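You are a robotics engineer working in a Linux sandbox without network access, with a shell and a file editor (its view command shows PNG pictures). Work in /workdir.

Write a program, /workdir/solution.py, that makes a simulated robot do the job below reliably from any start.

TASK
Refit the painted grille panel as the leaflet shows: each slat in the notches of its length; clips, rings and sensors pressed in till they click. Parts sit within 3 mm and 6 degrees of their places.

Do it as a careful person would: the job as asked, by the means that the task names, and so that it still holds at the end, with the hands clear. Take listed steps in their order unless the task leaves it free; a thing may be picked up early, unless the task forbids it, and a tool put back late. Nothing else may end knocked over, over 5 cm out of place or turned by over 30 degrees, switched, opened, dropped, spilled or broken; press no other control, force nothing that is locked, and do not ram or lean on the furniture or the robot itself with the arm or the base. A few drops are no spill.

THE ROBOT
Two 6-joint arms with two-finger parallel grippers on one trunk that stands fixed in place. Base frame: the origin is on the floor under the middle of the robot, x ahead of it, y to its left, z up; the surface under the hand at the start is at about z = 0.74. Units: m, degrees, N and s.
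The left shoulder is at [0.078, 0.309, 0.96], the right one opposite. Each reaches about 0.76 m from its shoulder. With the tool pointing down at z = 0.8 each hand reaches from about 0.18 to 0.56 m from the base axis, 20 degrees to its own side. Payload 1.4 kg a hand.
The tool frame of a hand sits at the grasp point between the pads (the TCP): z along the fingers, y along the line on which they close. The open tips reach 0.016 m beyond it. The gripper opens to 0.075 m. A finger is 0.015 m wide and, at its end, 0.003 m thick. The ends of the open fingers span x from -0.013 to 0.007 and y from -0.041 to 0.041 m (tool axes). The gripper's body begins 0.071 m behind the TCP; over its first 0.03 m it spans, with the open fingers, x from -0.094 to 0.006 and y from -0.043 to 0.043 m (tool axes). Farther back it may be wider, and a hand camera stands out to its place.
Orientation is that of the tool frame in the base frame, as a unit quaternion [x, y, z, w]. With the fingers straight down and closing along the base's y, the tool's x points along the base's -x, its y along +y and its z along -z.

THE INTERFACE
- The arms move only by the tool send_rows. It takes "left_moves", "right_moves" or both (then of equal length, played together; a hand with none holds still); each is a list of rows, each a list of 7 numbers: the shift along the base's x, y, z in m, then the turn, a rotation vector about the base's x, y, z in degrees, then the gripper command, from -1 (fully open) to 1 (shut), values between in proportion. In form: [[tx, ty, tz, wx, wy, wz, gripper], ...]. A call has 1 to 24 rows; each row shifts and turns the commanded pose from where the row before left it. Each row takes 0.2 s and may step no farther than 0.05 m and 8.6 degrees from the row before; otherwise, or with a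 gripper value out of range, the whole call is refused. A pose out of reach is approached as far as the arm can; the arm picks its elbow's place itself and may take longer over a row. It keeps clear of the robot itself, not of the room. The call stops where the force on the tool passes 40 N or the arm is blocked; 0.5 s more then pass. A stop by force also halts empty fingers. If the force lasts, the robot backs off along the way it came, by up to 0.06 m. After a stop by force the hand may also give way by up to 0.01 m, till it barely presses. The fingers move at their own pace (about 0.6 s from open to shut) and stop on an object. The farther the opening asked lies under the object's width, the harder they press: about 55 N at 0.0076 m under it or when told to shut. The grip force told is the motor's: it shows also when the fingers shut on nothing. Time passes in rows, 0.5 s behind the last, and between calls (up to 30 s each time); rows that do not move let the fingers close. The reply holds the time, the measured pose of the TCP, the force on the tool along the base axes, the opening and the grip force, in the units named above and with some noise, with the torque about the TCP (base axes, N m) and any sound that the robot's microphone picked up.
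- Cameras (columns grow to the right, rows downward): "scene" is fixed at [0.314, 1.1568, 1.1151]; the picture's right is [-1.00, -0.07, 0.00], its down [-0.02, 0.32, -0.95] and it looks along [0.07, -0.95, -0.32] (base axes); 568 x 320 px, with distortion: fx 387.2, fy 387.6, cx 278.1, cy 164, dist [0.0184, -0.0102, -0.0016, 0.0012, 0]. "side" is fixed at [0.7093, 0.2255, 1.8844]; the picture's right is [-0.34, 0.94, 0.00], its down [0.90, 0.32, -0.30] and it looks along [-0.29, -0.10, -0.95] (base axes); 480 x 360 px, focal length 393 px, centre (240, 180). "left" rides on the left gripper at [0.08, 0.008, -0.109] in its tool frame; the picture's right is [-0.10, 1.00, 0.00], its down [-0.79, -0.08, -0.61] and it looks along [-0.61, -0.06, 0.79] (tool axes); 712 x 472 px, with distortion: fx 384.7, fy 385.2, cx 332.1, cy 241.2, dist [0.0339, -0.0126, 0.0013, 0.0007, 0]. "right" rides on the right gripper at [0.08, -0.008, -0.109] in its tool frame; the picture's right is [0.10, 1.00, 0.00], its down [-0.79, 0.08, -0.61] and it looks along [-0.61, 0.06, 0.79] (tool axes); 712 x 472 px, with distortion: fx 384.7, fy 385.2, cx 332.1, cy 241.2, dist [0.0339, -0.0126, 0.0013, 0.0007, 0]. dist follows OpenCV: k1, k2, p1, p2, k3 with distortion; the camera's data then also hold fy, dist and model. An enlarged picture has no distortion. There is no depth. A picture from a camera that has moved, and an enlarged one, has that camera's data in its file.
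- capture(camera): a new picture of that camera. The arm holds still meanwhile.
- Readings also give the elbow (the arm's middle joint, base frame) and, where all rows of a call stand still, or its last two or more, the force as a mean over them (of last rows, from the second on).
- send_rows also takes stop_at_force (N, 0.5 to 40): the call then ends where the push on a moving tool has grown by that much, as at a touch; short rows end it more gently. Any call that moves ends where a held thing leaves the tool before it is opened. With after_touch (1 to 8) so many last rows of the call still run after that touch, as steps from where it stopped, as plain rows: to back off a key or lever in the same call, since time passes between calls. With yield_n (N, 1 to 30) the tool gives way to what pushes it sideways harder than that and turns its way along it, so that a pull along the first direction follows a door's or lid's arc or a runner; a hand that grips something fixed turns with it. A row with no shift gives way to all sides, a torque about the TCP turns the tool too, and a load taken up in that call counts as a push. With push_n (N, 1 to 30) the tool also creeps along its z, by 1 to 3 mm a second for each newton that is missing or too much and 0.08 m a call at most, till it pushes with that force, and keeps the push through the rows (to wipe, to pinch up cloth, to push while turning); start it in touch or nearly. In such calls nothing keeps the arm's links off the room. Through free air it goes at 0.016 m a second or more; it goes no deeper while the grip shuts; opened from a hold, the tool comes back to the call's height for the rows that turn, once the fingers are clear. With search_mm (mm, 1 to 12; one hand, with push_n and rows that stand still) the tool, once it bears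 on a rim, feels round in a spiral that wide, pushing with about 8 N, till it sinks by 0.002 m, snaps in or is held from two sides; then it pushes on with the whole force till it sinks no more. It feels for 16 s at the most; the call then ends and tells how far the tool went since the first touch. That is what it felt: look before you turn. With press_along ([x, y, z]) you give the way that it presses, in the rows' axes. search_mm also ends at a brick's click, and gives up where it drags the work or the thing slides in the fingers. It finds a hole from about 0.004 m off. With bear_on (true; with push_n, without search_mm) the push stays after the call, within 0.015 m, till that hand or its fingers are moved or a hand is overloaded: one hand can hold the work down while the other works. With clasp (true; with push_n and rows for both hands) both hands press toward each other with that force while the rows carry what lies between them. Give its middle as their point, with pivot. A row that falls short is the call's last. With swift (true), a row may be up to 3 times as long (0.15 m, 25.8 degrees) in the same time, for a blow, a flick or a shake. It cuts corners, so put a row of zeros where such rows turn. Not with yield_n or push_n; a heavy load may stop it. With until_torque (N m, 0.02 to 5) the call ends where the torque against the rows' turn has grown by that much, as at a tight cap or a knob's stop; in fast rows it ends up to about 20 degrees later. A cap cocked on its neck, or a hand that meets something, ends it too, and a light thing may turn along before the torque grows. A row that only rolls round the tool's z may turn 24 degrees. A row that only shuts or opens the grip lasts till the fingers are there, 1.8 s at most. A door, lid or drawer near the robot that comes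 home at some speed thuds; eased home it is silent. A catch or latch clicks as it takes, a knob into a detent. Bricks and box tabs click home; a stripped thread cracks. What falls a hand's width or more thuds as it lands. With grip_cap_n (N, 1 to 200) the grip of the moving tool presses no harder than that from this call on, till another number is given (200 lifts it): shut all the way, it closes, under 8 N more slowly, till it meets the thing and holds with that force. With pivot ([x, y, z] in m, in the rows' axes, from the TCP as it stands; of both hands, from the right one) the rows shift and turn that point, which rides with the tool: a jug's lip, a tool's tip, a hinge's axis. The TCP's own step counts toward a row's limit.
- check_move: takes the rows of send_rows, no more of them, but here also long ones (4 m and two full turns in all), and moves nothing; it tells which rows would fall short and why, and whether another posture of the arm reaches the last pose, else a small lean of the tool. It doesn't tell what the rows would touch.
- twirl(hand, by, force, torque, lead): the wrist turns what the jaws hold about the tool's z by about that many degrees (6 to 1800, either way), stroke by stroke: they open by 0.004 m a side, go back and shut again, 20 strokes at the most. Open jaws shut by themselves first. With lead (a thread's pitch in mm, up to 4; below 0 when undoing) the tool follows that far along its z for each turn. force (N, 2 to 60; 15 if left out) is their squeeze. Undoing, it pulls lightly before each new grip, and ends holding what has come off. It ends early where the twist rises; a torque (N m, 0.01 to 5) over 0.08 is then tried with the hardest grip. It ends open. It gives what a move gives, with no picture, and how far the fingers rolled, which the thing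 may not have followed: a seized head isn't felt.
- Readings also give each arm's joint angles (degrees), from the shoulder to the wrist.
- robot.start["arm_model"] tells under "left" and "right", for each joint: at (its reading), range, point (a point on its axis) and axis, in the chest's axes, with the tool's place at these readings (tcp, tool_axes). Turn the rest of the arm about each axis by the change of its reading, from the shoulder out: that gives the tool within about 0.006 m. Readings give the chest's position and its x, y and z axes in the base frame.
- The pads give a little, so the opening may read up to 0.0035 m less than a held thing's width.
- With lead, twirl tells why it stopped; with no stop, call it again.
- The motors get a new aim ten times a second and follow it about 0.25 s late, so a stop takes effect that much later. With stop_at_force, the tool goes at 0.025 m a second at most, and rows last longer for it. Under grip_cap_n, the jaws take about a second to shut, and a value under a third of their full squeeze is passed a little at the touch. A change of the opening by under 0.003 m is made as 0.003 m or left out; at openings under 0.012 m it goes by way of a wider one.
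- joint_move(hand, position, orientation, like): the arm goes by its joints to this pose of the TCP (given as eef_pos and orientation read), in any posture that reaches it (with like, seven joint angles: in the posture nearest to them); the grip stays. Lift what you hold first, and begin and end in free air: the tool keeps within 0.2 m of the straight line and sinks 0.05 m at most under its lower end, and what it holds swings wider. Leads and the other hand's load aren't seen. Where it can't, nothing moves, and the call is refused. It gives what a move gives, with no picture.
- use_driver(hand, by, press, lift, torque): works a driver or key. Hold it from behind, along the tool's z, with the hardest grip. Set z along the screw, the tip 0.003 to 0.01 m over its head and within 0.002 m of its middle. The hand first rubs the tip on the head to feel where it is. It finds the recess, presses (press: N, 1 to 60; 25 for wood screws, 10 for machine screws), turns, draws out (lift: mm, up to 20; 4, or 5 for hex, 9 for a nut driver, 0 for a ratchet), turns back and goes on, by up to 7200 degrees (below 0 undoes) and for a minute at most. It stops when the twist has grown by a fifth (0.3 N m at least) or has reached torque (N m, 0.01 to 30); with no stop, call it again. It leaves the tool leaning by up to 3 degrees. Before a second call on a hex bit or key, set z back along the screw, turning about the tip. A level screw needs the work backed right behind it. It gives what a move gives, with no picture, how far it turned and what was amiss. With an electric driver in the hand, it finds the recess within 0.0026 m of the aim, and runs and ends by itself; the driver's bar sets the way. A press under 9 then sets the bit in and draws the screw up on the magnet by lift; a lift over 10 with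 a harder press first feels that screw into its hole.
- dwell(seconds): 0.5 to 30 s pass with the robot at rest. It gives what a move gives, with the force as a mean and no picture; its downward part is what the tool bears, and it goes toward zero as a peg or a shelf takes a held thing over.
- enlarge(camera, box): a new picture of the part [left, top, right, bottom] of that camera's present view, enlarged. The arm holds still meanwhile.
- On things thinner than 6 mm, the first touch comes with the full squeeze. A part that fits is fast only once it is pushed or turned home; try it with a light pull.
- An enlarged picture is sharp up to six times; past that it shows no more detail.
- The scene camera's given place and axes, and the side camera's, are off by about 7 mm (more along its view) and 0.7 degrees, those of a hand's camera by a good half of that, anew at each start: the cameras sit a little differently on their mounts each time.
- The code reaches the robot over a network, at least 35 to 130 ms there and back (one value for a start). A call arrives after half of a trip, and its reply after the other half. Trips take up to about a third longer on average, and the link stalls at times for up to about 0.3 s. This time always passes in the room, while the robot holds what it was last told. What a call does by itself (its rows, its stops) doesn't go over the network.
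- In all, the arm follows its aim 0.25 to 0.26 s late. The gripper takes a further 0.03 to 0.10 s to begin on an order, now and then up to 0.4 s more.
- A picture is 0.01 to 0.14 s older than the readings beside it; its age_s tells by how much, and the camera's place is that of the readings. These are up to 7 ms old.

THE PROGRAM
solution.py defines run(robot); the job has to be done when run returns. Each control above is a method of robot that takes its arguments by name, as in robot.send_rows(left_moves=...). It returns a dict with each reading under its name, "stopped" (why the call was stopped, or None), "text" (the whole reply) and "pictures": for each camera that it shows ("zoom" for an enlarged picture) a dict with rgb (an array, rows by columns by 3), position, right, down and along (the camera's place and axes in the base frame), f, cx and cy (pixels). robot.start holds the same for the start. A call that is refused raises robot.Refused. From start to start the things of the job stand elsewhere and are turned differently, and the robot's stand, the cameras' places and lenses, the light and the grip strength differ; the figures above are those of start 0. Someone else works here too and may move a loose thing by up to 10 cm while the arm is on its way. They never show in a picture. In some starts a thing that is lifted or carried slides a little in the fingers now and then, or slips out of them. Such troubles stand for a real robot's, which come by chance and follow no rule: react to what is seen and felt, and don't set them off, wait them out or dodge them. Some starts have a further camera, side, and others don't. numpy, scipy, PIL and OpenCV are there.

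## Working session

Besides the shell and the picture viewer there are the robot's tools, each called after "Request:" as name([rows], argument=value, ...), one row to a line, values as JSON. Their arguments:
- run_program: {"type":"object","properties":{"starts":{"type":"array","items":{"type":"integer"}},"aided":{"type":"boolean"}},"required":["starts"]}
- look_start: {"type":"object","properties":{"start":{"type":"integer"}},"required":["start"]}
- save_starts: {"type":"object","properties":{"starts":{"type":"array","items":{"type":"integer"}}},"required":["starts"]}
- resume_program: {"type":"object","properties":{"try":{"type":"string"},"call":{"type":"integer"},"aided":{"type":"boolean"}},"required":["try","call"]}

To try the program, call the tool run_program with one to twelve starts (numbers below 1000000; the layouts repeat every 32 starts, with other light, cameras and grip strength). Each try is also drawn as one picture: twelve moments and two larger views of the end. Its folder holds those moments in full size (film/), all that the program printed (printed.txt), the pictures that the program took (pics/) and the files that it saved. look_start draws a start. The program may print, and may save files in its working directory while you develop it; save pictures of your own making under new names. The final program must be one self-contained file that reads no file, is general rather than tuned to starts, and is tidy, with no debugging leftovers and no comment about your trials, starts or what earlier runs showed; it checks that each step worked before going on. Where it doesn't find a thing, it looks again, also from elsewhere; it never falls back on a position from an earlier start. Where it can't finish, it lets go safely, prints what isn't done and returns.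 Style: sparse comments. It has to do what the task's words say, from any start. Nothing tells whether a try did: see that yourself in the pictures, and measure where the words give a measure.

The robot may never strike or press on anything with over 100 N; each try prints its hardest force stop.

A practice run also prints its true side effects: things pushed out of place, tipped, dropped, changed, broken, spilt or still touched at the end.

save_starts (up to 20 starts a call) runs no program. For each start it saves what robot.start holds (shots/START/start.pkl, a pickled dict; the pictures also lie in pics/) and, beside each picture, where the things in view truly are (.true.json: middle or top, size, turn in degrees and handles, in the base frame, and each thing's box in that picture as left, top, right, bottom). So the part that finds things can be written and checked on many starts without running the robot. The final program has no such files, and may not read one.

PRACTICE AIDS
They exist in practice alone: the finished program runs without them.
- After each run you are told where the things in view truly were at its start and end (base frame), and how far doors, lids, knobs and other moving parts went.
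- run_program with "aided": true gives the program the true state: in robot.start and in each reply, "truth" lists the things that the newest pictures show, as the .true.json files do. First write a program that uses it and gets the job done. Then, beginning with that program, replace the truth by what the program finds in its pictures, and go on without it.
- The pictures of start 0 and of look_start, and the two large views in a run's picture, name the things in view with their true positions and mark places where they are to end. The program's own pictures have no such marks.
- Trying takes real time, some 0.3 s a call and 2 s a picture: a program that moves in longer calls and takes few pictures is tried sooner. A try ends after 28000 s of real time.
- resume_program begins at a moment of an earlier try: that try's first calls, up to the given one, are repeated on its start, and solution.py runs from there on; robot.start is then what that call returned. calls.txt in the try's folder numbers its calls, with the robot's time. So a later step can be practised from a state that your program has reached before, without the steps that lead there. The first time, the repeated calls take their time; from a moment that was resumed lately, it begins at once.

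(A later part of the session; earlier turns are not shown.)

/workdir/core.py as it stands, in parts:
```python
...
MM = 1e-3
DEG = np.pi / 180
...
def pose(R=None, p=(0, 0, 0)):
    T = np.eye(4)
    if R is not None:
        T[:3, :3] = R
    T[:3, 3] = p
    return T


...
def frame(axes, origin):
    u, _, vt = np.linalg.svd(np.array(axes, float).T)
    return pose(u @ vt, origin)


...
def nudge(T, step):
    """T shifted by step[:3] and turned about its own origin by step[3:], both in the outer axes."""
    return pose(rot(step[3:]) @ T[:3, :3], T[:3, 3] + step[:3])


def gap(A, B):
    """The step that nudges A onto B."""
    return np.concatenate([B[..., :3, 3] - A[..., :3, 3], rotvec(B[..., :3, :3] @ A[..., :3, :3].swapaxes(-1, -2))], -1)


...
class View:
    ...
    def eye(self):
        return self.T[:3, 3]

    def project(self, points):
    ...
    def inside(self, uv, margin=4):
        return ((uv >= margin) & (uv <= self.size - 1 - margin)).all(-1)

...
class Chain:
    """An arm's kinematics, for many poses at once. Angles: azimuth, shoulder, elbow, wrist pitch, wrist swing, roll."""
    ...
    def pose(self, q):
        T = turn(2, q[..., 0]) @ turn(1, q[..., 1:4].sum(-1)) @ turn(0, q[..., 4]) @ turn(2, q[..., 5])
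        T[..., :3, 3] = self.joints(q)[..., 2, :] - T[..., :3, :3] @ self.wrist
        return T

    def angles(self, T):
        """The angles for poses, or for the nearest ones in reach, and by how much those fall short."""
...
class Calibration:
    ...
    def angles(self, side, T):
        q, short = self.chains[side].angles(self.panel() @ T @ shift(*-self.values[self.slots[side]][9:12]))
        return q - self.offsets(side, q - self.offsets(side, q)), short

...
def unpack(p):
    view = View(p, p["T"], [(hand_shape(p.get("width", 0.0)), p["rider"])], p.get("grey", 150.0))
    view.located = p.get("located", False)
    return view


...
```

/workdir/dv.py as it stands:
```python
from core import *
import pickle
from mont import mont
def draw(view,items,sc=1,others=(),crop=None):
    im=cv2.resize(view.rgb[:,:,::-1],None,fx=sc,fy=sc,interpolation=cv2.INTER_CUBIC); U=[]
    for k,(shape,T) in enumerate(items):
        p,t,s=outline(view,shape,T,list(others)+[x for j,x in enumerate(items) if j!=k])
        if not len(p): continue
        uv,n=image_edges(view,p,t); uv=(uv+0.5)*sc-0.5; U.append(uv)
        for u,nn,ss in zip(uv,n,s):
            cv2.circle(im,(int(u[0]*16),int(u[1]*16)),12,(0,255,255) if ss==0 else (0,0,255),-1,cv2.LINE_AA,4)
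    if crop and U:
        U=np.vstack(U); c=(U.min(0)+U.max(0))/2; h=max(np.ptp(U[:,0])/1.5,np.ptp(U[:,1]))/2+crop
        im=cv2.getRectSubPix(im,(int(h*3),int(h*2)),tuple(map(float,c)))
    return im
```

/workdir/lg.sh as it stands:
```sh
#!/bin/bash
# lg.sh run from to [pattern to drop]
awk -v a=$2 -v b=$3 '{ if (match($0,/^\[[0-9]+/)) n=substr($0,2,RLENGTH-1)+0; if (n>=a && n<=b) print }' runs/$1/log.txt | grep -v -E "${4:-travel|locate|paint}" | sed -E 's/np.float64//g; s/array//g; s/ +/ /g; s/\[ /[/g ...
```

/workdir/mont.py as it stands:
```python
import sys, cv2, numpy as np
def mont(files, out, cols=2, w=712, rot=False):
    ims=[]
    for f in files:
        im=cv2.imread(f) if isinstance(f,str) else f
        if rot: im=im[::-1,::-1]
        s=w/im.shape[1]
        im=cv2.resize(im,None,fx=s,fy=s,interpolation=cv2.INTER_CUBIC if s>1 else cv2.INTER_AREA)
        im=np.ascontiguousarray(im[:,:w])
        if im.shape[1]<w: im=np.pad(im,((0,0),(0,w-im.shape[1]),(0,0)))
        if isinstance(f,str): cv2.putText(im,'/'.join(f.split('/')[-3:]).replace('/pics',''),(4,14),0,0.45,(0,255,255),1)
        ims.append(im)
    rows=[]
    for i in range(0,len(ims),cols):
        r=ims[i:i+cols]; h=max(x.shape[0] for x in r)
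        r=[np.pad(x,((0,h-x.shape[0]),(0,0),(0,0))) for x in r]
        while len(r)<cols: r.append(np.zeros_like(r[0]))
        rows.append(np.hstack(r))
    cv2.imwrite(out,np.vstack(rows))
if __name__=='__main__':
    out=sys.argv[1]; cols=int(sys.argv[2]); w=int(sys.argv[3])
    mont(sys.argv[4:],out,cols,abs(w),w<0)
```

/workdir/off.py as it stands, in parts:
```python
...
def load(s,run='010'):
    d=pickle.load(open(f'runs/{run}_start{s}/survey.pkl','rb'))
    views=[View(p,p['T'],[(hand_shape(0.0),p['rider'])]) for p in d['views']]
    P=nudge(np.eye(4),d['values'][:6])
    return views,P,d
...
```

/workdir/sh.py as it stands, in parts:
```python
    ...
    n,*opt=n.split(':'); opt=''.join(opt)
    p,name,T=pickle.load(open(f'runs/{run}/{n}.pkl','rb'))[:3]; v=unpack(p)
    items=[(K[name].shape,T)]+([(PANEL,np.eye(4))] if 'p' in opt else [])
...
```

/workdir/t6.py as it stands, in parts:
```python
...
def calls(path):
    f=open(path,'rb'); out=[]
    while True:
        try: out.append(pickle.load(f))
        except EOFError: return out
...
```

View /workdir/tmp/a.png

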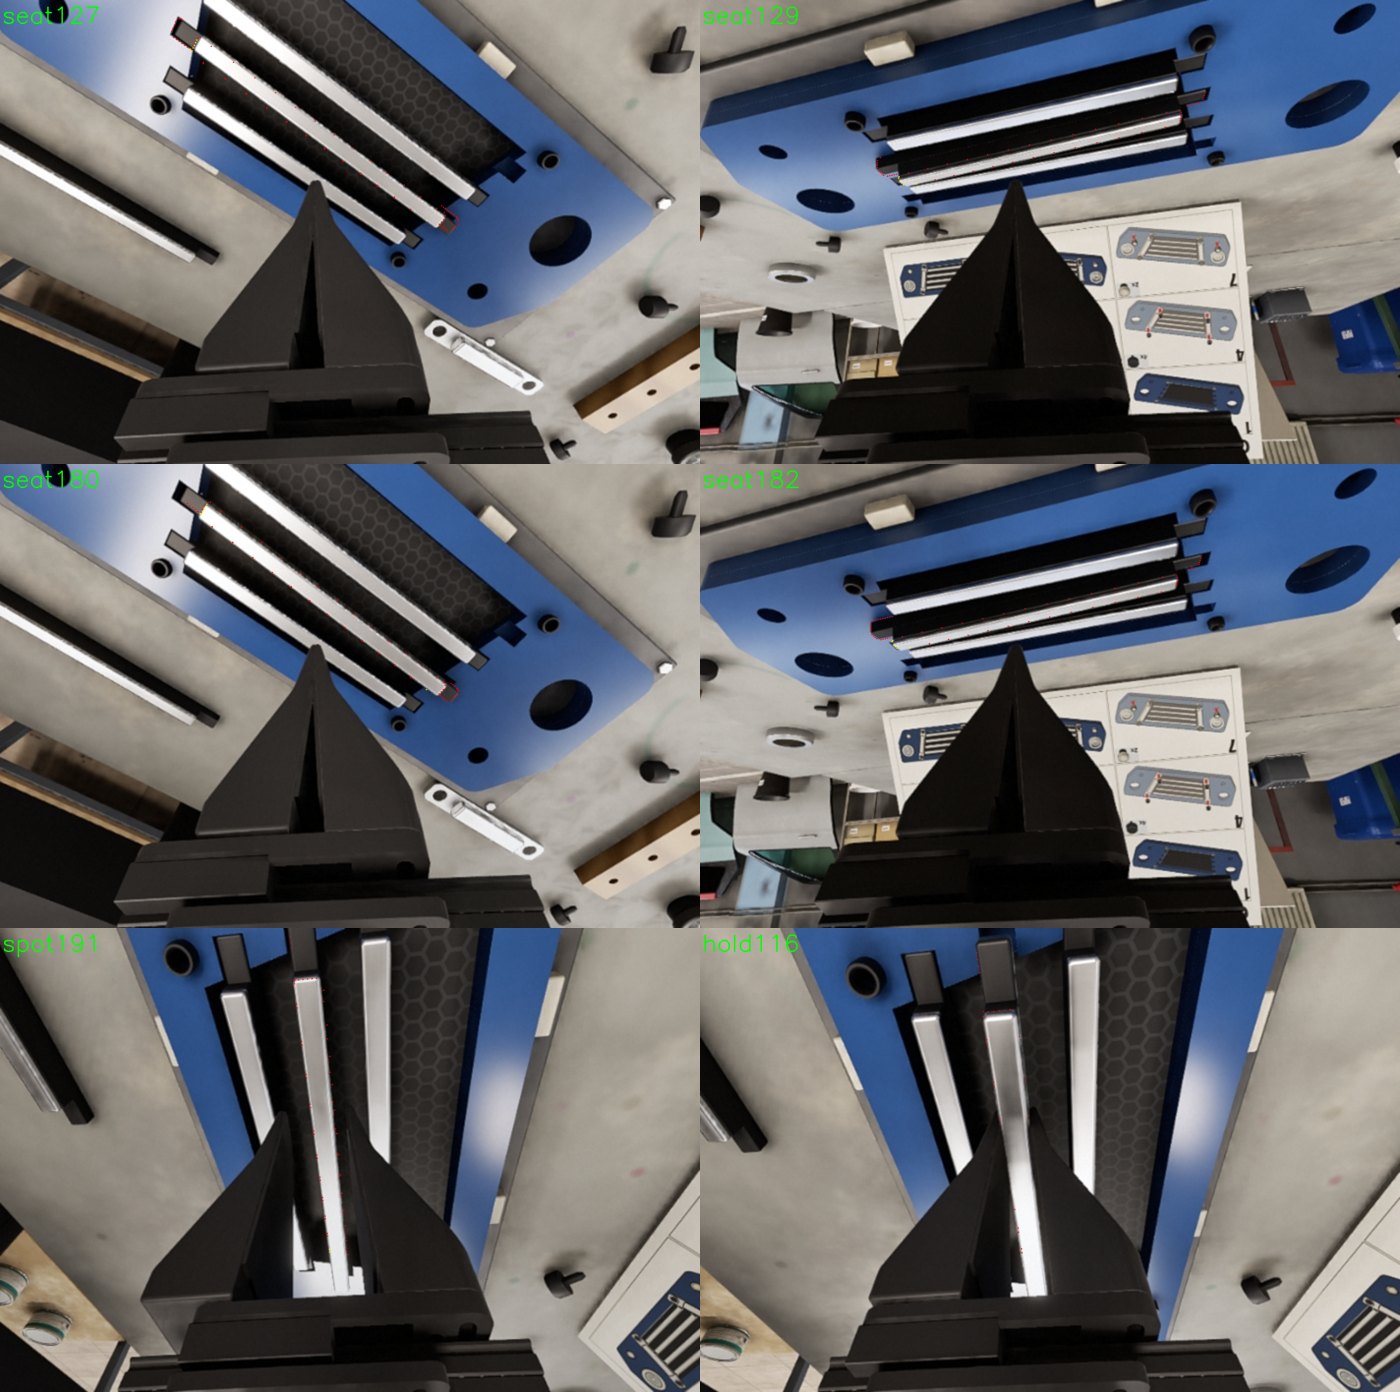

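```bash
cd /workdir; cat > t16.py <<'E'
from dv import *
import sys
run=sys.argv[1]; x=float(sys.argv[2]); ims=[]
for n in sys.argv[3:]:
    d=pickle.load(open(f'runs/{run}/{n}.pkl','rb'))
    for p in [d[0]]+(list(d[4]) if len(d)>4 else []):
        v=unpack(p)
        for s in (1,-1):
            u=v.project(np.array([[x*MM,s*(105+x/4)*MM,0]]))[0]
            if not v.inside(u,10): continue
            M=np.float32([[6,0,210-6*u[0]],[0,6,210-6*u[1]]])
            im=cv2.warpAffine((255*(v.rgb[:,:,::-1]/255.)**0.5).astype(np.uint8),M,(420,420),flags=cv2.INTER_CUBIC)
            e=110.8+x/4
            q=v.project(np.array([[x-5.8,s*(98+x/4),0],[x-5.8,s*e,0],[x+5.8,s*e,0],[x+5.8,s*(98+x/4),0]])*MM)@M[:,:2].T+M[:,2]
            cv2.polylines(im,[q.astype(np.int32)],False,(0,0,255),1)
            cv2.putText(im,f'{n} {s}',(4,20),0,.6,(0,255,0),2); ims.append(im)
mont(ims,'tmp/a.png',4,380)
E
python3 t16.py 014_start5 -13 seat127 seat129 seat180 seat182
```

```text
(no output)
```

View /workdir/tmp/a.png

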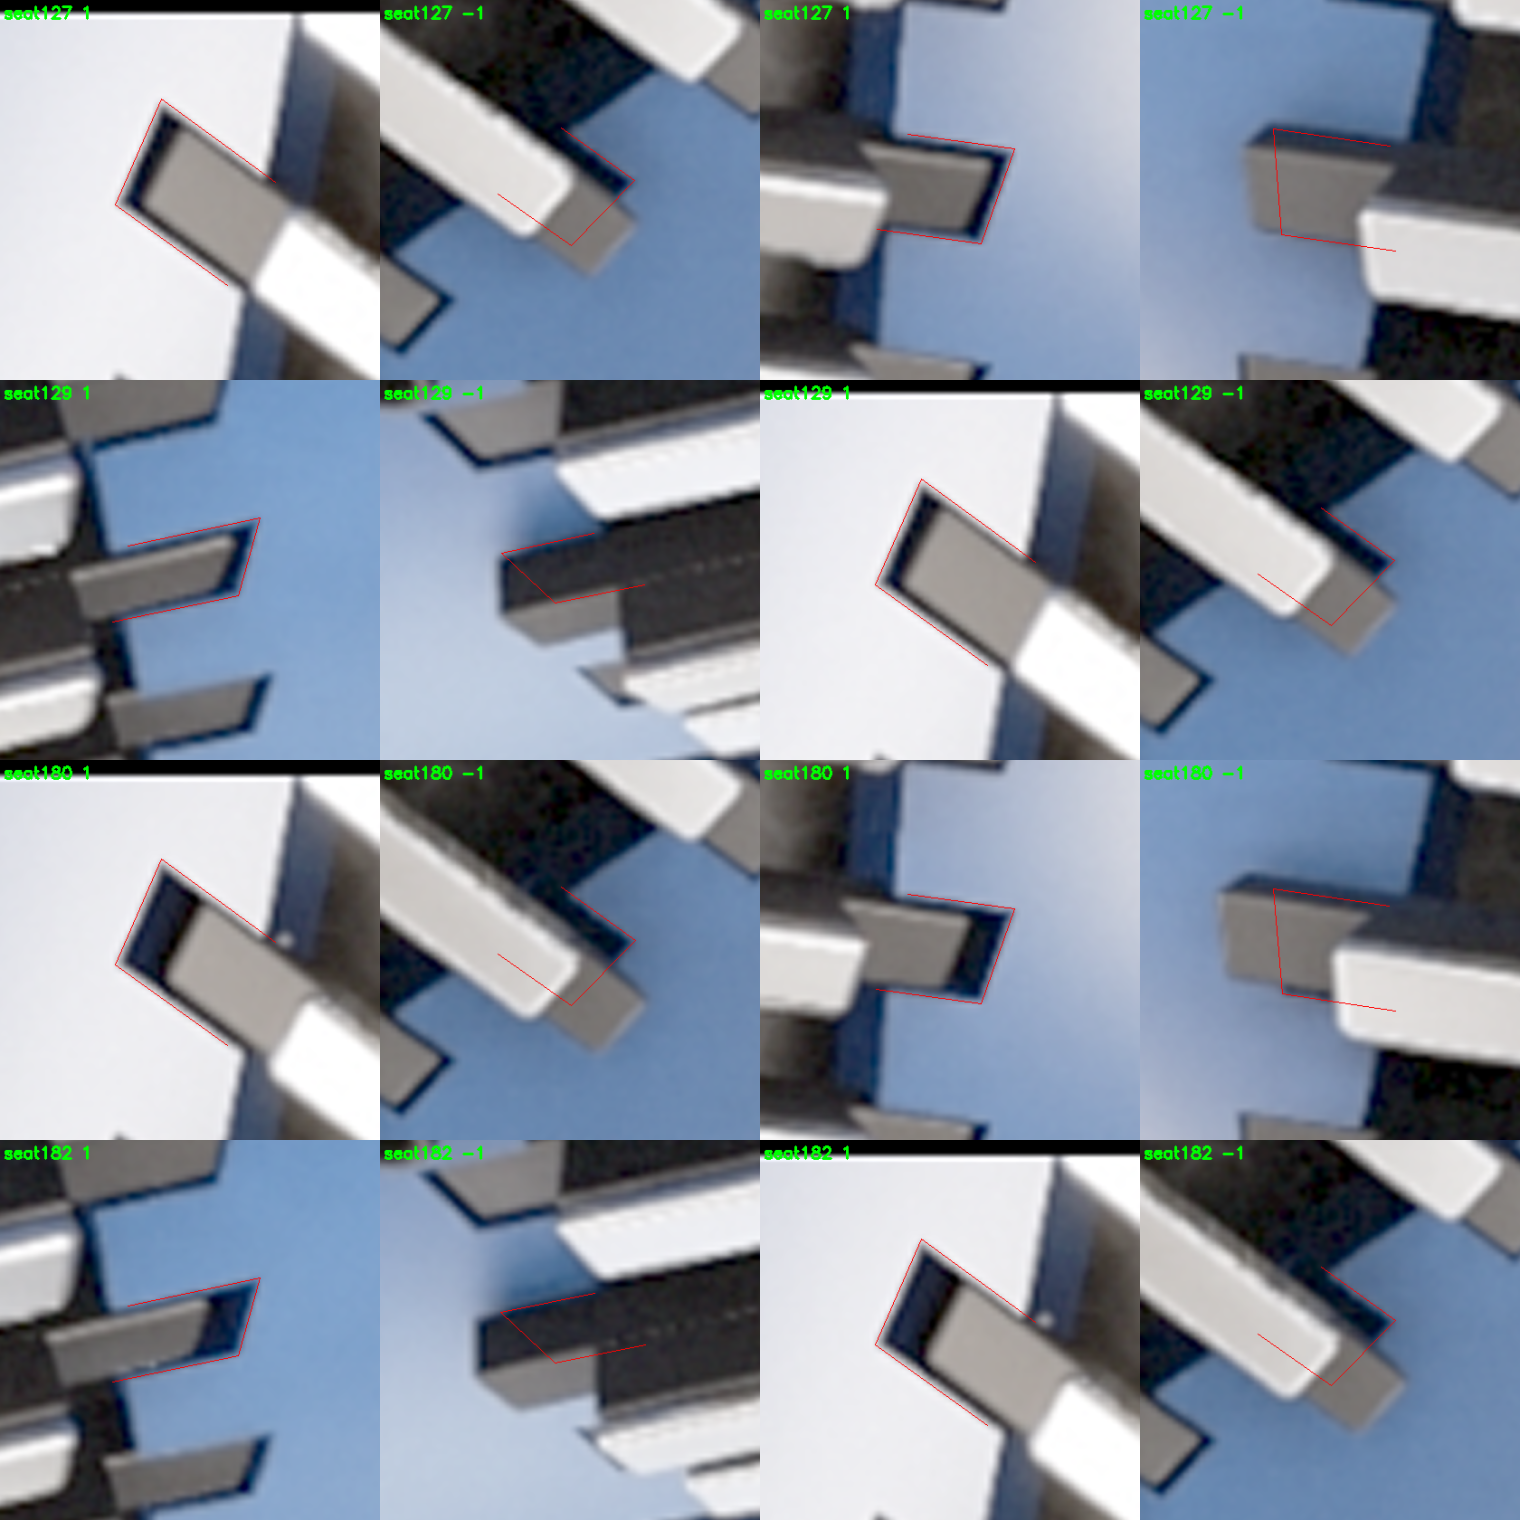

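```bash
cd /workdir; W=170 ./lg.sh 014_start5 862 1045 "travel|locate|paint|present|at part|stock|costs|take " | cut -d' ' -f1,3- | head -90
```

```text
[862 identify [('short slat', 0.0, 0.0)]
[862 TROUBLE a short slat isn't where it was
[862 truth-est [12.8 -21.7 28.1] z 0.776 tilt 6 est 0.8 yaw -2.4
[862 FAILED a slat can't be found or fitted
[865 spot side trim 0.87 (0.87, 1.0, 108) moved [-0.3 0.1 -0.3] True
[871 gripped 17.1
[873 hold 0.7 73 [-0.1 0.3 0.3 -0.3 0.1 0.3] width 17.1 True
[873 truth-est [8.4 -13.7 3.3] z 0.771 tilt 0 est 1.4 yaw -1.4
[873 put 0.2 (0, 0, -14)
[875 hold 0.94 74 [0.6 -0.4 0.0 0.0 -0.1 -0.3] width 17.1 True
[875 truth-est [10.6 -16.4 4.8] z 0.797 tilt 2 est 1.8 yaw -2.1
[879 HEIGHT side trim 6.6 [-2.0 -0.8 6.2 0.4 0.9 0.1] [1.6 0.9 18.2]
[879 truth-est [11.1 -15.2 6.9] z 0.787 tilt 1 est 1.8 yaw -2.2
[882 put 0.2 (0, 0, -14)
[884 hold 0.92 74 [0.0 -0.0 -0.0 -0.0 -0.1 0.] width 17.1 True
[884 truth-est [10.4 -16.7 4.1] z 0.793 tilt 2 est 1.9 yaw -1.9
[889 HEIGHT side trim 5.3 [-2.3 2.2 4.8 0.9 0.8 0.1] [1.6 0.0 16.6]
[889 truth-est [11.5 -16.2 8.3] z 0.787 tilt 1 est 2.0 yaw -2.1
[892 put 0.2 (0, 0, -14)
[894 hold 0.94 74 [0.0 0.0 -0.0 -0.0 -0.0 -0.] width 17.1 True
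[894 truth-est [11.5 -16.6 4.6] z 0.793 tilt 2 est 1.5 yaw -2.2
[898 HEIGHT side trim 5.7 [-1.9 1.2 5.3 0.4 0.9 0.2] [3.0 0.0 16.1]
[898 truth-est [12.1 -15.3 7.9] z 0.787 tilt 1 est 1.8 yaw -2.2
[900 TROUBLE a side trim won't go in
[905 TROUBLE a side trim was put back
[905 truth-est [4.5 -10.2 2.5] z 0.748 tilt 0 est 1.2 yaw -2.1
[912 found [('side trim', False, 0.93, (0.93, 1.0, 132), [-106.0, -246.0, -22.0], 0), ('side trim', False, 0.43, (0.44, 1.0, 112), [-83.0, -296.0, -22.0], 0), ('si
[915 spot side trim 0.88 (0.88, 1.0, 117) moved [0.3 0.5 -0.2] True
[920 gripped 17.1
[922 hold 0.74 65 [-0.3 0.3 0.2 -0.1 -0.0 0.6] width 17.1 True
[922 truth-est [7.9 -13.4 3.8] z 0.772 tilt 1 est 2.0 yaw -2.1
[922 put 0.2 (24, 0, -13)
[924 hold 0.85 65 [0.1 -0.3 0.0 -0.1 -0.0 -0.3] width 17.1 True
[924 truth-est [10.3 -16.4 4.6] z 0.795 tilt 2 est 1.5 yaw -1.7
[927 HEIGHT side trim 3.7 [3.5 1.9 4.0 0.1 -0.6 0.4] [0.7 -1.5 15.2]
[927 truth-est [11.9 -17.1 7.6] z 0.785 tilt 0 est 0.4 yaw -1.5
[935 SITS side trim [(0.23, 227, (2.8)), (0.9, 252, (8.1))] 1.0 [True, True]
[935 truth-est [15.3 -15.1 10.6] z 0.784 tilt 0 est 0.8 yaw -1.0
[939 SITS side trim [(0.47, 240, (1.9)), (0.85, 228, (8.2))] 1.0 [True, True]
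[939 truth-est [15.3 -15.0 10.5] z 0.784 tilt 0 est 0.8 yaw -1.0
[939 TROUBLE a side trim isn't in its seat
[939 truth-est [15.3 -15.0 10.5] z 0.784 tilt 0 est 0.8 yaw -1.0
[946 found [('side trim', False, 0.45, (0.57, 1.0, 30), [-59.0, -226.0, -22.0], 0), ('side trim', True, 0.82, (0.82, 1.0, 339, 0.94), [4.0, -108.0, 15.0], 0)]
[949 spot side trim 0.96 (0.96, 1.0, 132) moved [0.3 -0.2 -0.5] True
[953 gripped 17.1
[955 hold 0.85 66 [0.1 -0.1 0.4 0.1 0.1 0.1] width 17.1 True
[955 truth-est [11.4 -16.2 5.] z 0.808 tilt 0 est 0.7 yaw -2.4
[955 put 0.2 (0, 0, 14)
[957 hold 0.85 66 [0.0 -0.0 0.1 -0.0 -0.0 0.] width 17.1 True
[957 truth-est [18.9 -16.2 3.7] z 0.797 tilt 3 est 2.2 yaw -2.0
[961 HEIGHT side trim 5.2 [-2.9 -1.8 4.8 -0.6 0.7 -0.3] [0.5 0.7 24.]
[961 truth-est [19.9 -16.0 7.7] z 0.787 tilt 3 est 1.5 yaw -1.8
[964 put 0.2 (0, 0, 14)
[966 hold 0.7 65 [0.0 0.0 0.1 0.0 -0.0 0.] width 17.1 True
[966 truth-est [18.6 -16.1 5.5] z 0.795 tilt 6 est 1.5 yaw -1.9
[970 HEIGHT side trim 4.5 [-1.4 -0.8 4.1 -0.4 0.7 0.1] [1.3 0.3 22.5]
[970 truth-est [19.5 -17.0 9.4] z 0.788 tilt 3 est 1.5 yaw -2.2
[973 put 0.2 (0, 0, 14)
[975 hold 0.7 65 [-0.0 0.0 0.1 0.0 -0.0 -0.] width 17.1 True
[975 truth-est [19.2 -15.7 5.5] z 0.795 tilt 6 est 1.5 yaw -2.3
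[981 HEIGHT side trim 4.6 [-1.7 -1.2 4.4 -0.6 0.2 0.2] [0.7 1.1 22.6]
[981 truth-est [19.8 -15.6 8.1] z 0.787 tilt 4 est 1.1 yaw -2.3
[984 TROUBLE a side trim won't go in
[989 TROUBLE a side trim was put back
[989 truth-est [8.0 -17.1 1.2] z 0.782 tilt 3 est 1.2 yaw -0.1
[996 found [('side trim', True, 0.78, (0.78, 1.0, 332, 0.9), [-1.0, -109.0, 13.0], 3), ('side trim', True, 0.4, (0.4, 1.0, 231, 0.82), [-91.0, -3.0, -9.0], 4), ('s
[999 spot side trim 0.89 (0.89, 1.0, 143) moved [0.7 0.1 -0.5] True
[1003 gripped 17.1
[1005 hold 0.92 66 [-0.6 -0.3 0.3 0.0 -0.1 -0.] width 17.1 True
[1005 truth-est [11.1 -16.3 4.4] z 0.803 tilt 3 est 2.4 yaw -2.5
[1005 put 0.2 (0, 0, -14)
[1007 hold 0.93 66 [-0.0 -0.0 0.1 0.0 0.0 -0.] width 17.1 True
[1007 truth-est [10.9 -16.4 4.2] z 0.796 tilt 3 est 2.0 yaw -2.1
[1011 HEIGHT side trim 0.0 [0.4 -1.3 0.1 -0.3 -0.0 -0.2] [4.1 -2.0 9.]
[1011 truth-est [10.9 -13.7 5.7] z 0.779 tilt 1 est 0.8 yaw -1.8
[1018 SITS side trim [(0.87, 244, (1.0)), (0.87, 244, (1.0))] 1.0 [True, True]
[1018 truth-est [11.3 -15.0 4.8] z 0.778 tilt 0 est 0.9 yaw -2.0
[1020 spot side trim 0.93 (0.93, 1.0, 118) moved [2.1 0.7 -0.9] False
[1026 gripped 17.1
[1028 hold 0.84 67 [0.4 -0.2 0.2 0.2 0.0 -0.3] width 17.1 False
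[1028 truth-est [32.7 -19.6 -0.4] z 0.77 tilt 0 est 0.5 yaw -1.7
[1028 put 0.2 (0, 0, 14)
[1030 hold 0.79 68 [0.1 0.1 0.0 -0.0 0.0 0.2] width 17.1 True
[1030 truth-est [18.6 -16.5 4.1] z 0.796 tilt 2 est 1.8 yaw -2.0
[1034 HEIGHT side trim 3.4 [-2.0 -0.5 2.9 -0.4 1.2 0.4] [1.4 1.0 16.7]
[1034 truth-est [19.0 -15.3 6.7] z 0.784 tilt 0 est 2.0 yaw -1.5
[1042 SITS side trim [(0.82, 265, (1.0)), (0.82, 266, (1.1))] 1.0 [True, True]
[1042 truth-est [19.3 -15.9 3.6] z 0.778 tilt 0 est 0.9 yaw -2.1
[1045 spot push clip 0.89 (0.89, 1.0, 54) moved [-8.1 -7.7 -0.6] True
[1045 TROUBLE a push clip can't be reached as planned
```

```bash
cd /workdir; W=170 ./lg.sh 014_start0 140 235 "travel|locate|paint|present|at part|stock|costs" | cut -d' ' -f1,3- | head -60;  W=170 ./lg.sh 014_start1 190 215 "travel|locate|paint|present|stock|costs" | cut -d' ' -f1,3- | head -30
```

```text
[140 HEIGHT short slat -0.5 [0.7 -0.4 -0.8 0.3 0.1 0.] [-1.0 -0.7 9.9]
[140 truth-est [-3.8 1.9 4.3] z 0.771 tilt 0 est 0.5 yaw -0.4
[147 SITS short slat [(0.49, 118, (1.7)), (0.54, 118, (2.0))] 1.0 [True, True]
[147 truth-est [-3.0 1.5 3.5] z 0.771 tilt 0 est 0.4 yaw -0.4
[147 take left side trim cost 2.0 tilt (30, 0, -4) miss [-139.4 479.3 -78.6 -0.0 -0.4 -33.9]
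[149 spot side trim 0.81 (0.81, 1.0, 134) moved [1.0 -0.2 2.2] True
[149 take left side trim cost 2.0 tilt (30, 0, -4) miss [1.1 -0.3 0.0 0.2 0.8 -0.6]
[153 gripped 16.7
[155 hold 0.76 60 [-1.4 0.1 0.1 -0.2 0.0 0.] width 16.7 True
[155 truth-est [2.5 0.8 2.2] z 0.772 tilt 1 est 0.9 yaw -1.0
[155 put 1.2 (30, 0, 14)
[157 hold 0.67 60 [0.1 0.2 0.1 -0.0 0.1 0.2] width 16.7 True
[157 truth-est [-0.4 0.7 2.7] z 0.794 tilt 3 est 1.8 yaw -0.9
[163 HEIGHT side trim 3.0 [15.9 1.5 4.9 0.3 -3.2 0.1] [0.1 0.5 5.1]
[163 truth-est [-0.4 1.7 4.5] z 0.783 tilt 3 est 2.8 yaw -0.6
[171 SITS side trim [(0.37, 252, (2.3)), (0.53, 266, (10.4))] 1.0 [True, True]
[171 truth-est [16.2 2.2 8.3] z 0.782 tilt 4 est 0.4 yaw -0.5
[173 SITS side trim [(0.28, 223, (1.5)), (0.43, 226, (8.3))] 1.0 [True, True]
[173 truth-est [16.2 2.2 8.3] z 0.782 tilt 4 est 0.4 yaw -0.5
[173 TROUBLE a side trim isn't in its seat
[173 truth-est [16.2 2.2 8.3] z 0.782 tilt 4 est 0.4 yaw -0.5
[179 found [('side trim', False, 0.35, (0.62, 1.0, 21), [-40.0, 10.0, -22.0], 0), ('side trim', True, 0.89, (0.89, 1.0, 318, 0.93), [19.0, 112.0, 12.0], 3)]
[179 take left side trim cost 2.9 tilt (39, 0, 14) miss [36.3 -65.6 -100.0 -14.1 -28.4 76.9]
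[181 spot side trim 0.85 (0.85, 1.0, 120) moved [0.8 0.7 -0.1] True
[181 take left side trim cost 3.2 tilt (40, 0, 14) miss [-24.2 -5.9 1.0 0.9 -0.4 0.8]
[183 spot side trim 0.8 (0.8, 1.0, 107) moved [0.4 0.1 -0.] True
[183 take left side trim cost 3.2 tilt (40, 0, 14) miss [-0.1 0.8 1.3 -0.0 -0.4 0.2]
[187 gripped 17.0
[189 hold 0.83 53 [-0.4 0.1 0.2 -0.3 0.5 -0.2] width 17.0 True
[189 truth-est [-3.2 -1.0 4.5] z 0.806 tilt 3 est 2.7 yaw -0.4
[189 put 0.2 (37, 0, 14)
[191 hold 0.81 53 [-0.0 -0.1 0.0 -0.0 0.0 0.] width 17.0 True
[191 truth-est [-2.5 -0.2 5.] z 0.795 tilt 3 est 2.0 yaw -0.5
[195 HEIGHT side trim -0.8 [3.5 0.6 -0.5 0.2 -0.4 0.2] [-4.0 -0.3 11.5]
[195 truth-est [-3.4 -1.2 5.] z 0.778 tilt 0 est 0.1 yaw -0.7
[203 SITS side trim [(0.81, 266, (0.9)), (0.81, 266, (0.9))] 1.0 [True, True]
[203 truth-est [-1.0 -0.6 4.5] z 0.778 tilt 0 est 0.4 yaw -0.5
[203 take left side trim cost 2.0 tilt (30, 0, 6) miss [-134.2 -449.0 -97.2 -10.5 -18.4 69.5]
[205 spot side trim 0.78 (0.78, 1.0, 136) moved [0.2 -0.5 0.8] True
[205 take left side trim cost 2.0 tilt (30, -1, 6) miss [0.2 2.2 -0.3 -0.8 -0.1 1.]
[210 gripped 16.7
[212 hold 0.71 63 [0.2 0.2 0.0 -0.2 -0.1 0.] width 16.7 True
[212 truth-est [-4.4 0.8 0.9] z 0.769 tilt 0 est 0.8 yaw -0.8
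[212 put 0.2 (30, 0, -14)
[214 hold 0.9 70 [0.0 -0.1 -0.0 -0.1 -0.1 -0.1] width 16.7 True
[214 truth-est [-3.6 -0.9 2.5] z 0.796 tilt 3 est 2.4 yaw -0.9
[220 HEIGHT side trim 0.1 [1.4 0.0 0.3 0.1 -0.4 -0.] [-3.6 1.4 11.9]
[220 truth-est [-4.0 -0.5 3.7] z 0.778 tilt 0 est 0.1 yaw -1.4
[228 SITS side trim [(0.83, 242, (1.2)), (0.83, 242, (1.2))] 1.0 [True, True]
[228 truth-est [-2.6 -0.5 3.8] z 0.778 tilt 0 est 0.5 yaw -1.4
[228 take right push clip cost 2.4 tilt (-36, 0, -84) miss [255.5 171.3 -185.4 37.5 15.1 -25.8]
[231 spot push clip 0.94 (0.94, 1.0, 68) moved [-4.5 4.3 -0.5] False
[231 take right push clip cost 2.4 tilt (-34, 0, -84) miss [-3.0 2.5 -0.8 -1.7 -0.1 0.2]
[192 SITS side trim [(0.75, 255, (1.4)), (0.76, 255, (1.4))] 1.0 [True, True]
[192 truth-est [-1.2 -8.7 2.8] z 0.778 tilt 0 est 0.4 yaw -1.1
[192 take left side trim cost 2.0 tilt (30, 0, 71) miss [252.0 -91.5 -187.4 22.1 -11.6 14.4]
[195 spot side trim 0.8 (0.8, 1.0, 126) moved [2.2 2.0 -1.5] False
[195 take left side trim cost 2.0 tilt (31, 0, 72) miss [2.4 3.4 -1.7 1.0 -1.0 1.]
[199 at part [-1.2 0.1 -0.4 0.1 0.0 -0.1]
[200 gripped 20.7
[202 TROUBLE a side trim wasn't gripped
[202 truth-est [7.5 -12.3 2.3] z 0.748 tilt 0 est 0.7 yaw -0.6
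[209 found [('side trim', False, 0.87, (0.87, 1.0, 129), [-75.0, 323.0, -22.0], 0), ('side trim', False, 0.56, (0.94, 0.82, 54), [26.0, 226.0, -22.0], 0), ('side tr
[209 take left side trim cost 3.2 tilt (54, 0, 73) miss [140.9 -46.1 -67.5 8.1 -12.9 76.4]
[211 spot side trim 0.67 (0.67, 1.0, 93) moved [4.0 5.0 -0.9] False
[211 take left side trim cost 3.2 tilt (55, -1, 73) miss [3.5 4.4 -2.3 0.5 -0.4 0.1]
[214 at part [-0.4 -0.7 -0.1 -0.1 0.2 0.]
[215 gripped 16.7
```

```bash
cd /workdir; cat t6.py | head -30; cat dv.py; W=170 ./lg.sh 014_start0 155 164 "xxx" | cut -d' ' -f1,3- ; grep -E "HEIGHT" runs/014_start{0,1,4,5}/log.txt runs/013_start*/log.txt | grep -E "trim|slat" | sed -E 's/runs.//; s/log.txt:/ /; s/ +/ /g; s/ [0-9]+s\] HEIGHT//' | cut -c1-120
```

```text
from core import *
import pickle,sys
def calls(path):
    f=open(path,'rb'); out=[]
    while True:
        try: out.append(pickle.load(f))
        except EOFError: return out
if __name__=='__main__':
  np.set_printoptions(suppress=True,linewidth=200,precision=2)
  for s in (0,1):
    C=calls(f'runs/010_start{s}/calls.pkl'); st=C[0][2]
    chest=frame(st["chest axes"],st["chest position"])
    side='left'; ch=Chain(st['arm_model'][side],chest)
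    if s==0: print(ch.limits/DEG, ch.links, ch.wrist)
    rd=lambda r: pose(Rotation.from_quat(r[side+'_orientation']).as_matrix(),r[side+'_eef_pos'])
    cmd=rd(st)
    for name,k,r in C[1:]:
        if name=='send_rows' and side+'_moves' in k:
            qs=[ch.angles(cmd)[0]]
            for row in k[side+'_moves']:
                cmd=nudge(cmd,np.r_[row[:3],np.array(row[3:6])*DEG]); qs.append(ch.angles(cmd)[0])
            q=ch.angles(rd(r))[0]
            print(len(qs)-1,'lag',(qs[-1]-q)/DEG,'last',((qs[-1]-qs[max(-3,-len(qs))])/DEG).round(0),'mm',gap(rd(r),cmd)[:3]/MM)
from core import *
import pickle
from mont import mont
def draw(view,items,sc=1,others=(),crop=None):
    im=cv2.resize(view.rgb[:,:,::-1],None,fx=sc,fy=sc,interpolation=cv2.INTER_CUBIC); U=[]
    for k,(shape,T) in enumerate(items):
        p,t,s=outline(view,shape,T,list(others)+[x for j,x in enumerate(items) if j!=k])
        if not len(p): continue
        uv,n=image_edges(view,p,t); uv=(uv+0.5)*sc-0.5; U.append(uv)
        for u,nn,ss in zip(uv,n,s):
            cv2.circle(im,(int(u[0]*16),int(u[1]*16)),12,(0,255,255) if ss==0 else (0,0,255),-1,cv2.LINE_AA,4)
    if crop and U:
        U=np.vstack(U); c=(U.min(0)+U.max(0))/2; h=max(np.ptp(U[:,0])/1.5,np.ptp(U[:,1]))/2+crop
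        im=cv2.getRectSubPix(im,(int(h*3),int(h*2)),tuple(map(float,c)))
    return im
[155 locate left doubt 2.8 score 0.92 123 off [0.79 -0.66 0.78 -0.17 -0.06 -0.05]
[155 hold 0.76 60 [-1.4 0.1 0.1 -0.2 0.0 0.] width 16.7 True
[155 truth-est [2.5 0.8 2.2] z 0.772 tilt 1 est 0.9 yaw -1.0
[155 put 1.2 (30, 0, 14)
[155 present miss [176.5 -346.8 17.6 0.6 -2.8 18.5]
[156 travel left [-33.0 102.0 37.] miss [0.7 -1.5 -3.1] [-0.6 -0.3 0.3] None
[157 locate left doubt 2.5 score 0.97 114 off [0.45 -0.45 0.53 -0.22 0.04 -0.13]
[157 hold 0.67 60 [0.1 0.2 0.1 -0.0 0.1 0.2] width 16.7 True
[157 truth-est [-0.4 0.7 2.7] z 0.794 tilt 3 est 1.8 yaw -0.9
[157 present miss [1.1 -0.9 -3.2 -0.5 -0.4 0.6]
[163 HEIGHT side trim 3.0 [15.9 1.5 4.9 0.3 -3.2 0.1] [0.1 0.5 5.1]
[163 truth-est [-0.4 1.7 4.5] z 0.783 tilt 3 est 2.8 yaw -0.6
014_start0/ [69 long slat -0.0 [ 0.3 0.9 -0.4 0.4 0.2 0.1] [ 0.8 -0.1 6.5]
014_start0/ [92 longest slat -1.5 [ 0.2 -0.5 -1.6 0.1 0.4 -0.2] [0.7 0.9 7.6]
014_start0/ [116 shortest slat -0.6 [ 0.7 -0.1 -1. 0.6 -0.1 -0. ] [-1.7 1.1 13.1]
014_start0/ [140 short slat -0.5 [ 0.7 -0.4 -0.8 0.3 0.1 0. ] [-1. -0.7 9.9]
014_start0/ [163 side trim 3.0 [15.9 1.5 4.9 0.3 -3.2 0.1] [0.1 0.5 5.1]
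014_start0/ [195 side trim -0.8 [ 3.5 0.6 -0.5 0.2 -0.4 0.2] [-4. -0.3 11.5]
014_start0/ [220 side trim 0.1 [ 1.4 0. 0.3 0.1 -0.4 -0. ] [-3.6 1.4 11.9]
014_start1/ [72 shortest slat -1.3 [ 0.5 0.2 -1.6 0.4 0.1 0. ] [ 0.9 -0.2 4.9]
014_start1/ [98 short slat -1.3 [ 0.6 -0.5 -1.3 0. -0.4 0.1] [ 2.4 -0.1 3.6]
014_start1/ [125 longest slat -1.3 [ 0.9 1. -1.5 0.2 -0. 0.1] [-1.9 -0.2 2.2]
014_start1/ [151 long slat -0.9 [ 1.3 -0.6 -1. 0.1 -0.1 0.1] [ 2.7 -1.1 2.3]
014_start1/ [173 side trim 5.5 [ 9.1 1.6 7. 0. -2.6 -0.3] [0.6 1.5 9.4]
014_start1/ [185 side trim -0.9 [ 1.3 -1. -0.8 -0.4 -0.2 -0.2] [-2.9 -2.1 3.1]
014_start1/ [224 side trim 5.7 [ 8.3 -0.8 7.3 0.2 -2.6 0.4] [-1.4 0.7 6.6]
014_start1/ [234 side trim 0.8 [ 3.8 2. 1.5 0.1 -1.1 0.3] [0. 0.2 1. ]
014_start4/ [70 shortest slat -1.1 [-0.5 0.9 -1.3 0.2 -0.4 -0.5] [ 0. -1.7 10.1]
014_start4/ [95 long slat -2.5 [ 0.7 -0.3 -2.6 0.1 0.2 0.2] [-0.3 -1.1 3.6]
014_start4/ [123 longest slat -0.4 [ 1.5 1. -0.5 0.1 -0.2 0.4] [ 2.7 -2.5 6.3]
014_start4/ [150 short slat -2.0 [-0.2 2.1 -1.5 0.5 0.6 -0.1] [-2.7 -2.5 4.4]
014_start4/ [172 side trim -0.5 [ 1.8 -0.8 -0.5 -0.5 -0.8 0.1] [-1. 0.1 9.1]
014_start4/ [196 side trim 4.4 [-2.2 -0.9 4.4 -1.1 0.4 -0.2] [ 3.3 2.1 16.9]
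014_start4/ [205 side trim -1.7 [-0.9 0.4 -1.7 -0.1 0.3 0.1] [ 2.9 -0.3 6. ]
014_start5/ [70 shortest slat -1.8 [-0.2 0.8 -1.9 0.2 0.3 0. ] [ 0.8 -1.7 10.6]
014_start5/ [97 long slat -1.4 [-0. 0.9 -1.1 0.3 -0.2 0.1] [ 1.3 1.9 -0.1]
014_start5/ [120 short slat -0.3 [-1. -1. -0.3 -0. 0.2 -0.2] [-1.6 2.6 8.6]
014_start5/ [153 short slat 5.4 [ 0.3 2.4 5.2 0.2 -0.3 -0.2] [-0.8 -2.2 23.6]
014_start5/ [164 short slat 7.1 [ 1.9 -2.1 9.2 -2.6 0.4 0. ] [ 1.3 -2. 5.2]
014_start5/ [173 short slat 3.3 [ 0.3 -0.3 3.4 -0.1 0.2 -0.4] [-2.1 0.4 23.5]
014_start5/ [645 longest slat -1.3 [ 1.5 0.3 -1.3 0. 0.2 0.3] [ 0.9 -0.6 9.5]
014_start5/ [879 side trim 6.6 [-2. -0.8 6.2 0.4 0.9 0.1] [ 1.6 0.9 18.2]
014_start5/ [889 side trim 5.3 [-2.3 2.2 4.8 0.9 0.8 0.1] [ 1.6 0. 16.6]
014_start5/ [898 side trim 5.7 [-1.9 1.2 5.3 0.4 0.9 0.2] [ 3. 0. 16.1]
014_start5/ [927 side trim 3.7 [ 3.5 1.9 4. 0.1 -0.6 0.4] [ 0.7 -1.5 15.2]
014_start5/ [961 side trim 5.2 [-2.9 -1.8 4.8 -0.6 0.7 -0.3] [ 0.5 0.7 24. ]
014_start5/ [970 side trim 4.5 [-1.4 -0.8 4.1 -0.4 0.7 0.1] [ 1.3 0.3 22.5]
014_start5/ [981 side trim 4.6 [-1.7 -1.2 4.4 -0.6 0.2 0.2] [ 0.7 1.1 22.6]
014_start5/ [1011 side trim 0.0 [ 0.4 -1.3 0.1 -0.3 -0. -0.2] [ 4.1 -2. 9. ]
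014_start5/ [1034 side trim 3.4 [-2. -0.5 2.9 -0.4 1.2 0.4] [ 1.4 1. 16.7]
013_start0/ [86 longest slat 1.5
013_start0/ [108 long slat 1.5
013_start0/ [129 short slat -0.2
013_start0/ [149 shortest slat 2.8
013_start0/ [188 side trim -0.3
013_start0/ [208 side trim -0.6
013_start1/ [72 short slat 1.8
013_start1/ [96 long slat -1.7
013_start1/ [153 shortest slat 2.4
013_start1/ [240 side trim -0.7
013_start1/ [260 side trim -1.6
013_start2/ [70 short slat -0.1
013_start2/ [93 longest slat 2.2
013_start2/ [116 shortest slat -0.8
013_start2/ [141 long slat -0.8
013_start2/ [160 side trim 0.5
013_start2/ [183 side trim -0.2
013_start3/ [73 short slat -2.8
013_start3/ [97 long slat -1.0
013_start3/ [126 longest slat -0.4
013_start3/ [157 shortest slat -0.5
013_start3/ [178 side trim -1.3
013_start3/ [199 side trim -0.1
```

```bash
cd /workdir; cat > t17.py <<'E'
from t6 import *
np.set_printoptions(suppress=True,linewidth=200,precision=2)
rows=[]
for run in ('014_start0','014_start1','014_start4','014_start5'):
    C=calls(f'runs/{run}/calls.pkl'); st=C[0][2]
    chest=frame(st["chest axes"],st["chest position"])
    for side in ('left','right'):
        ch=Chain(st['arm_model'][side],chest)
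        rd=lambda r: pose(Rotation.from_quat(r[side+'_orientation']).as_matrix(),r[side+'_eef_pos'])
        cmd=rd(st); prev=st; last=None
        for n,(name,k,r) in enumerate(C[1:],1):
            if name!='send_rows' or side+'_moves' not in k: continue
            d=np.zeros(6)
            for row in k[side+'_moves']:
                cmd=nudge(cmd,np.r_[row[:3],np.array(row[3:6])*DEG])
            if r['stopped'] or 'push_n' in k or 'out of reach' in r['text']:
                cmd=rd(r); last=None; prev=r; continue
            q=ch.angles(rd(r))[0]; qc=ch.angles(cmd)[0]
            J=gap(ch.pose(q),ch.pose(q+1e-4*np.eye(6)))/1e-4
            tau=J@np.r_[r[side+'_contact_force'],r[side+'_torque']]
            if last is not None and np.abs(q-last[2]).max()<0.1:
                rows.append(np.r_[(qc-q)-last[0],tau-last[1]])
            last=(qc-q,tau,q)
R=np.array(rows); print(R.shape)
for j in range(6):
    big=np.abs(R[:,j])>np.percentile(np.abs(R[:,j]),85)
    k=-R[big,6+j]/R[big,j]
    print(j,'lag deg',np.percentile(np.abs(R[:,j]),[50,85,99])/DEG,'k',np.percentile(k,[10,25,50,75,90]))
print(ch.links,ch.wrist)
E
python3 t17.py
```

```text
(1844, 12)
0 lag deg [0.05 0.12 0.27] k [-168.64  -84.66   -2.74   81.5   220.91]
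1 lag deg [0.16 0.37 0.93] k [-84.48  -2.17  82.14 240.83 393.08]
2 lag deg [0.24 0.64 1.6 ] k [-103.58  -50.18    2.42   64.49  139.86]
3 lag deg [0.28 0.64 1.57] k [-68.85 -25.2    5.82  42.05  82.02]
4 lag deg [0.1  0.27 0.89] k [-31.59 -10.53   7.9   23.32  37.72]
5 lag deg [0.09 0.23 0.5 ] k [-26.8  -10.69  -0.07  11.93  25.57]
[0.26 0.25 0.07] [-0.04 -0.   -0.17]
```

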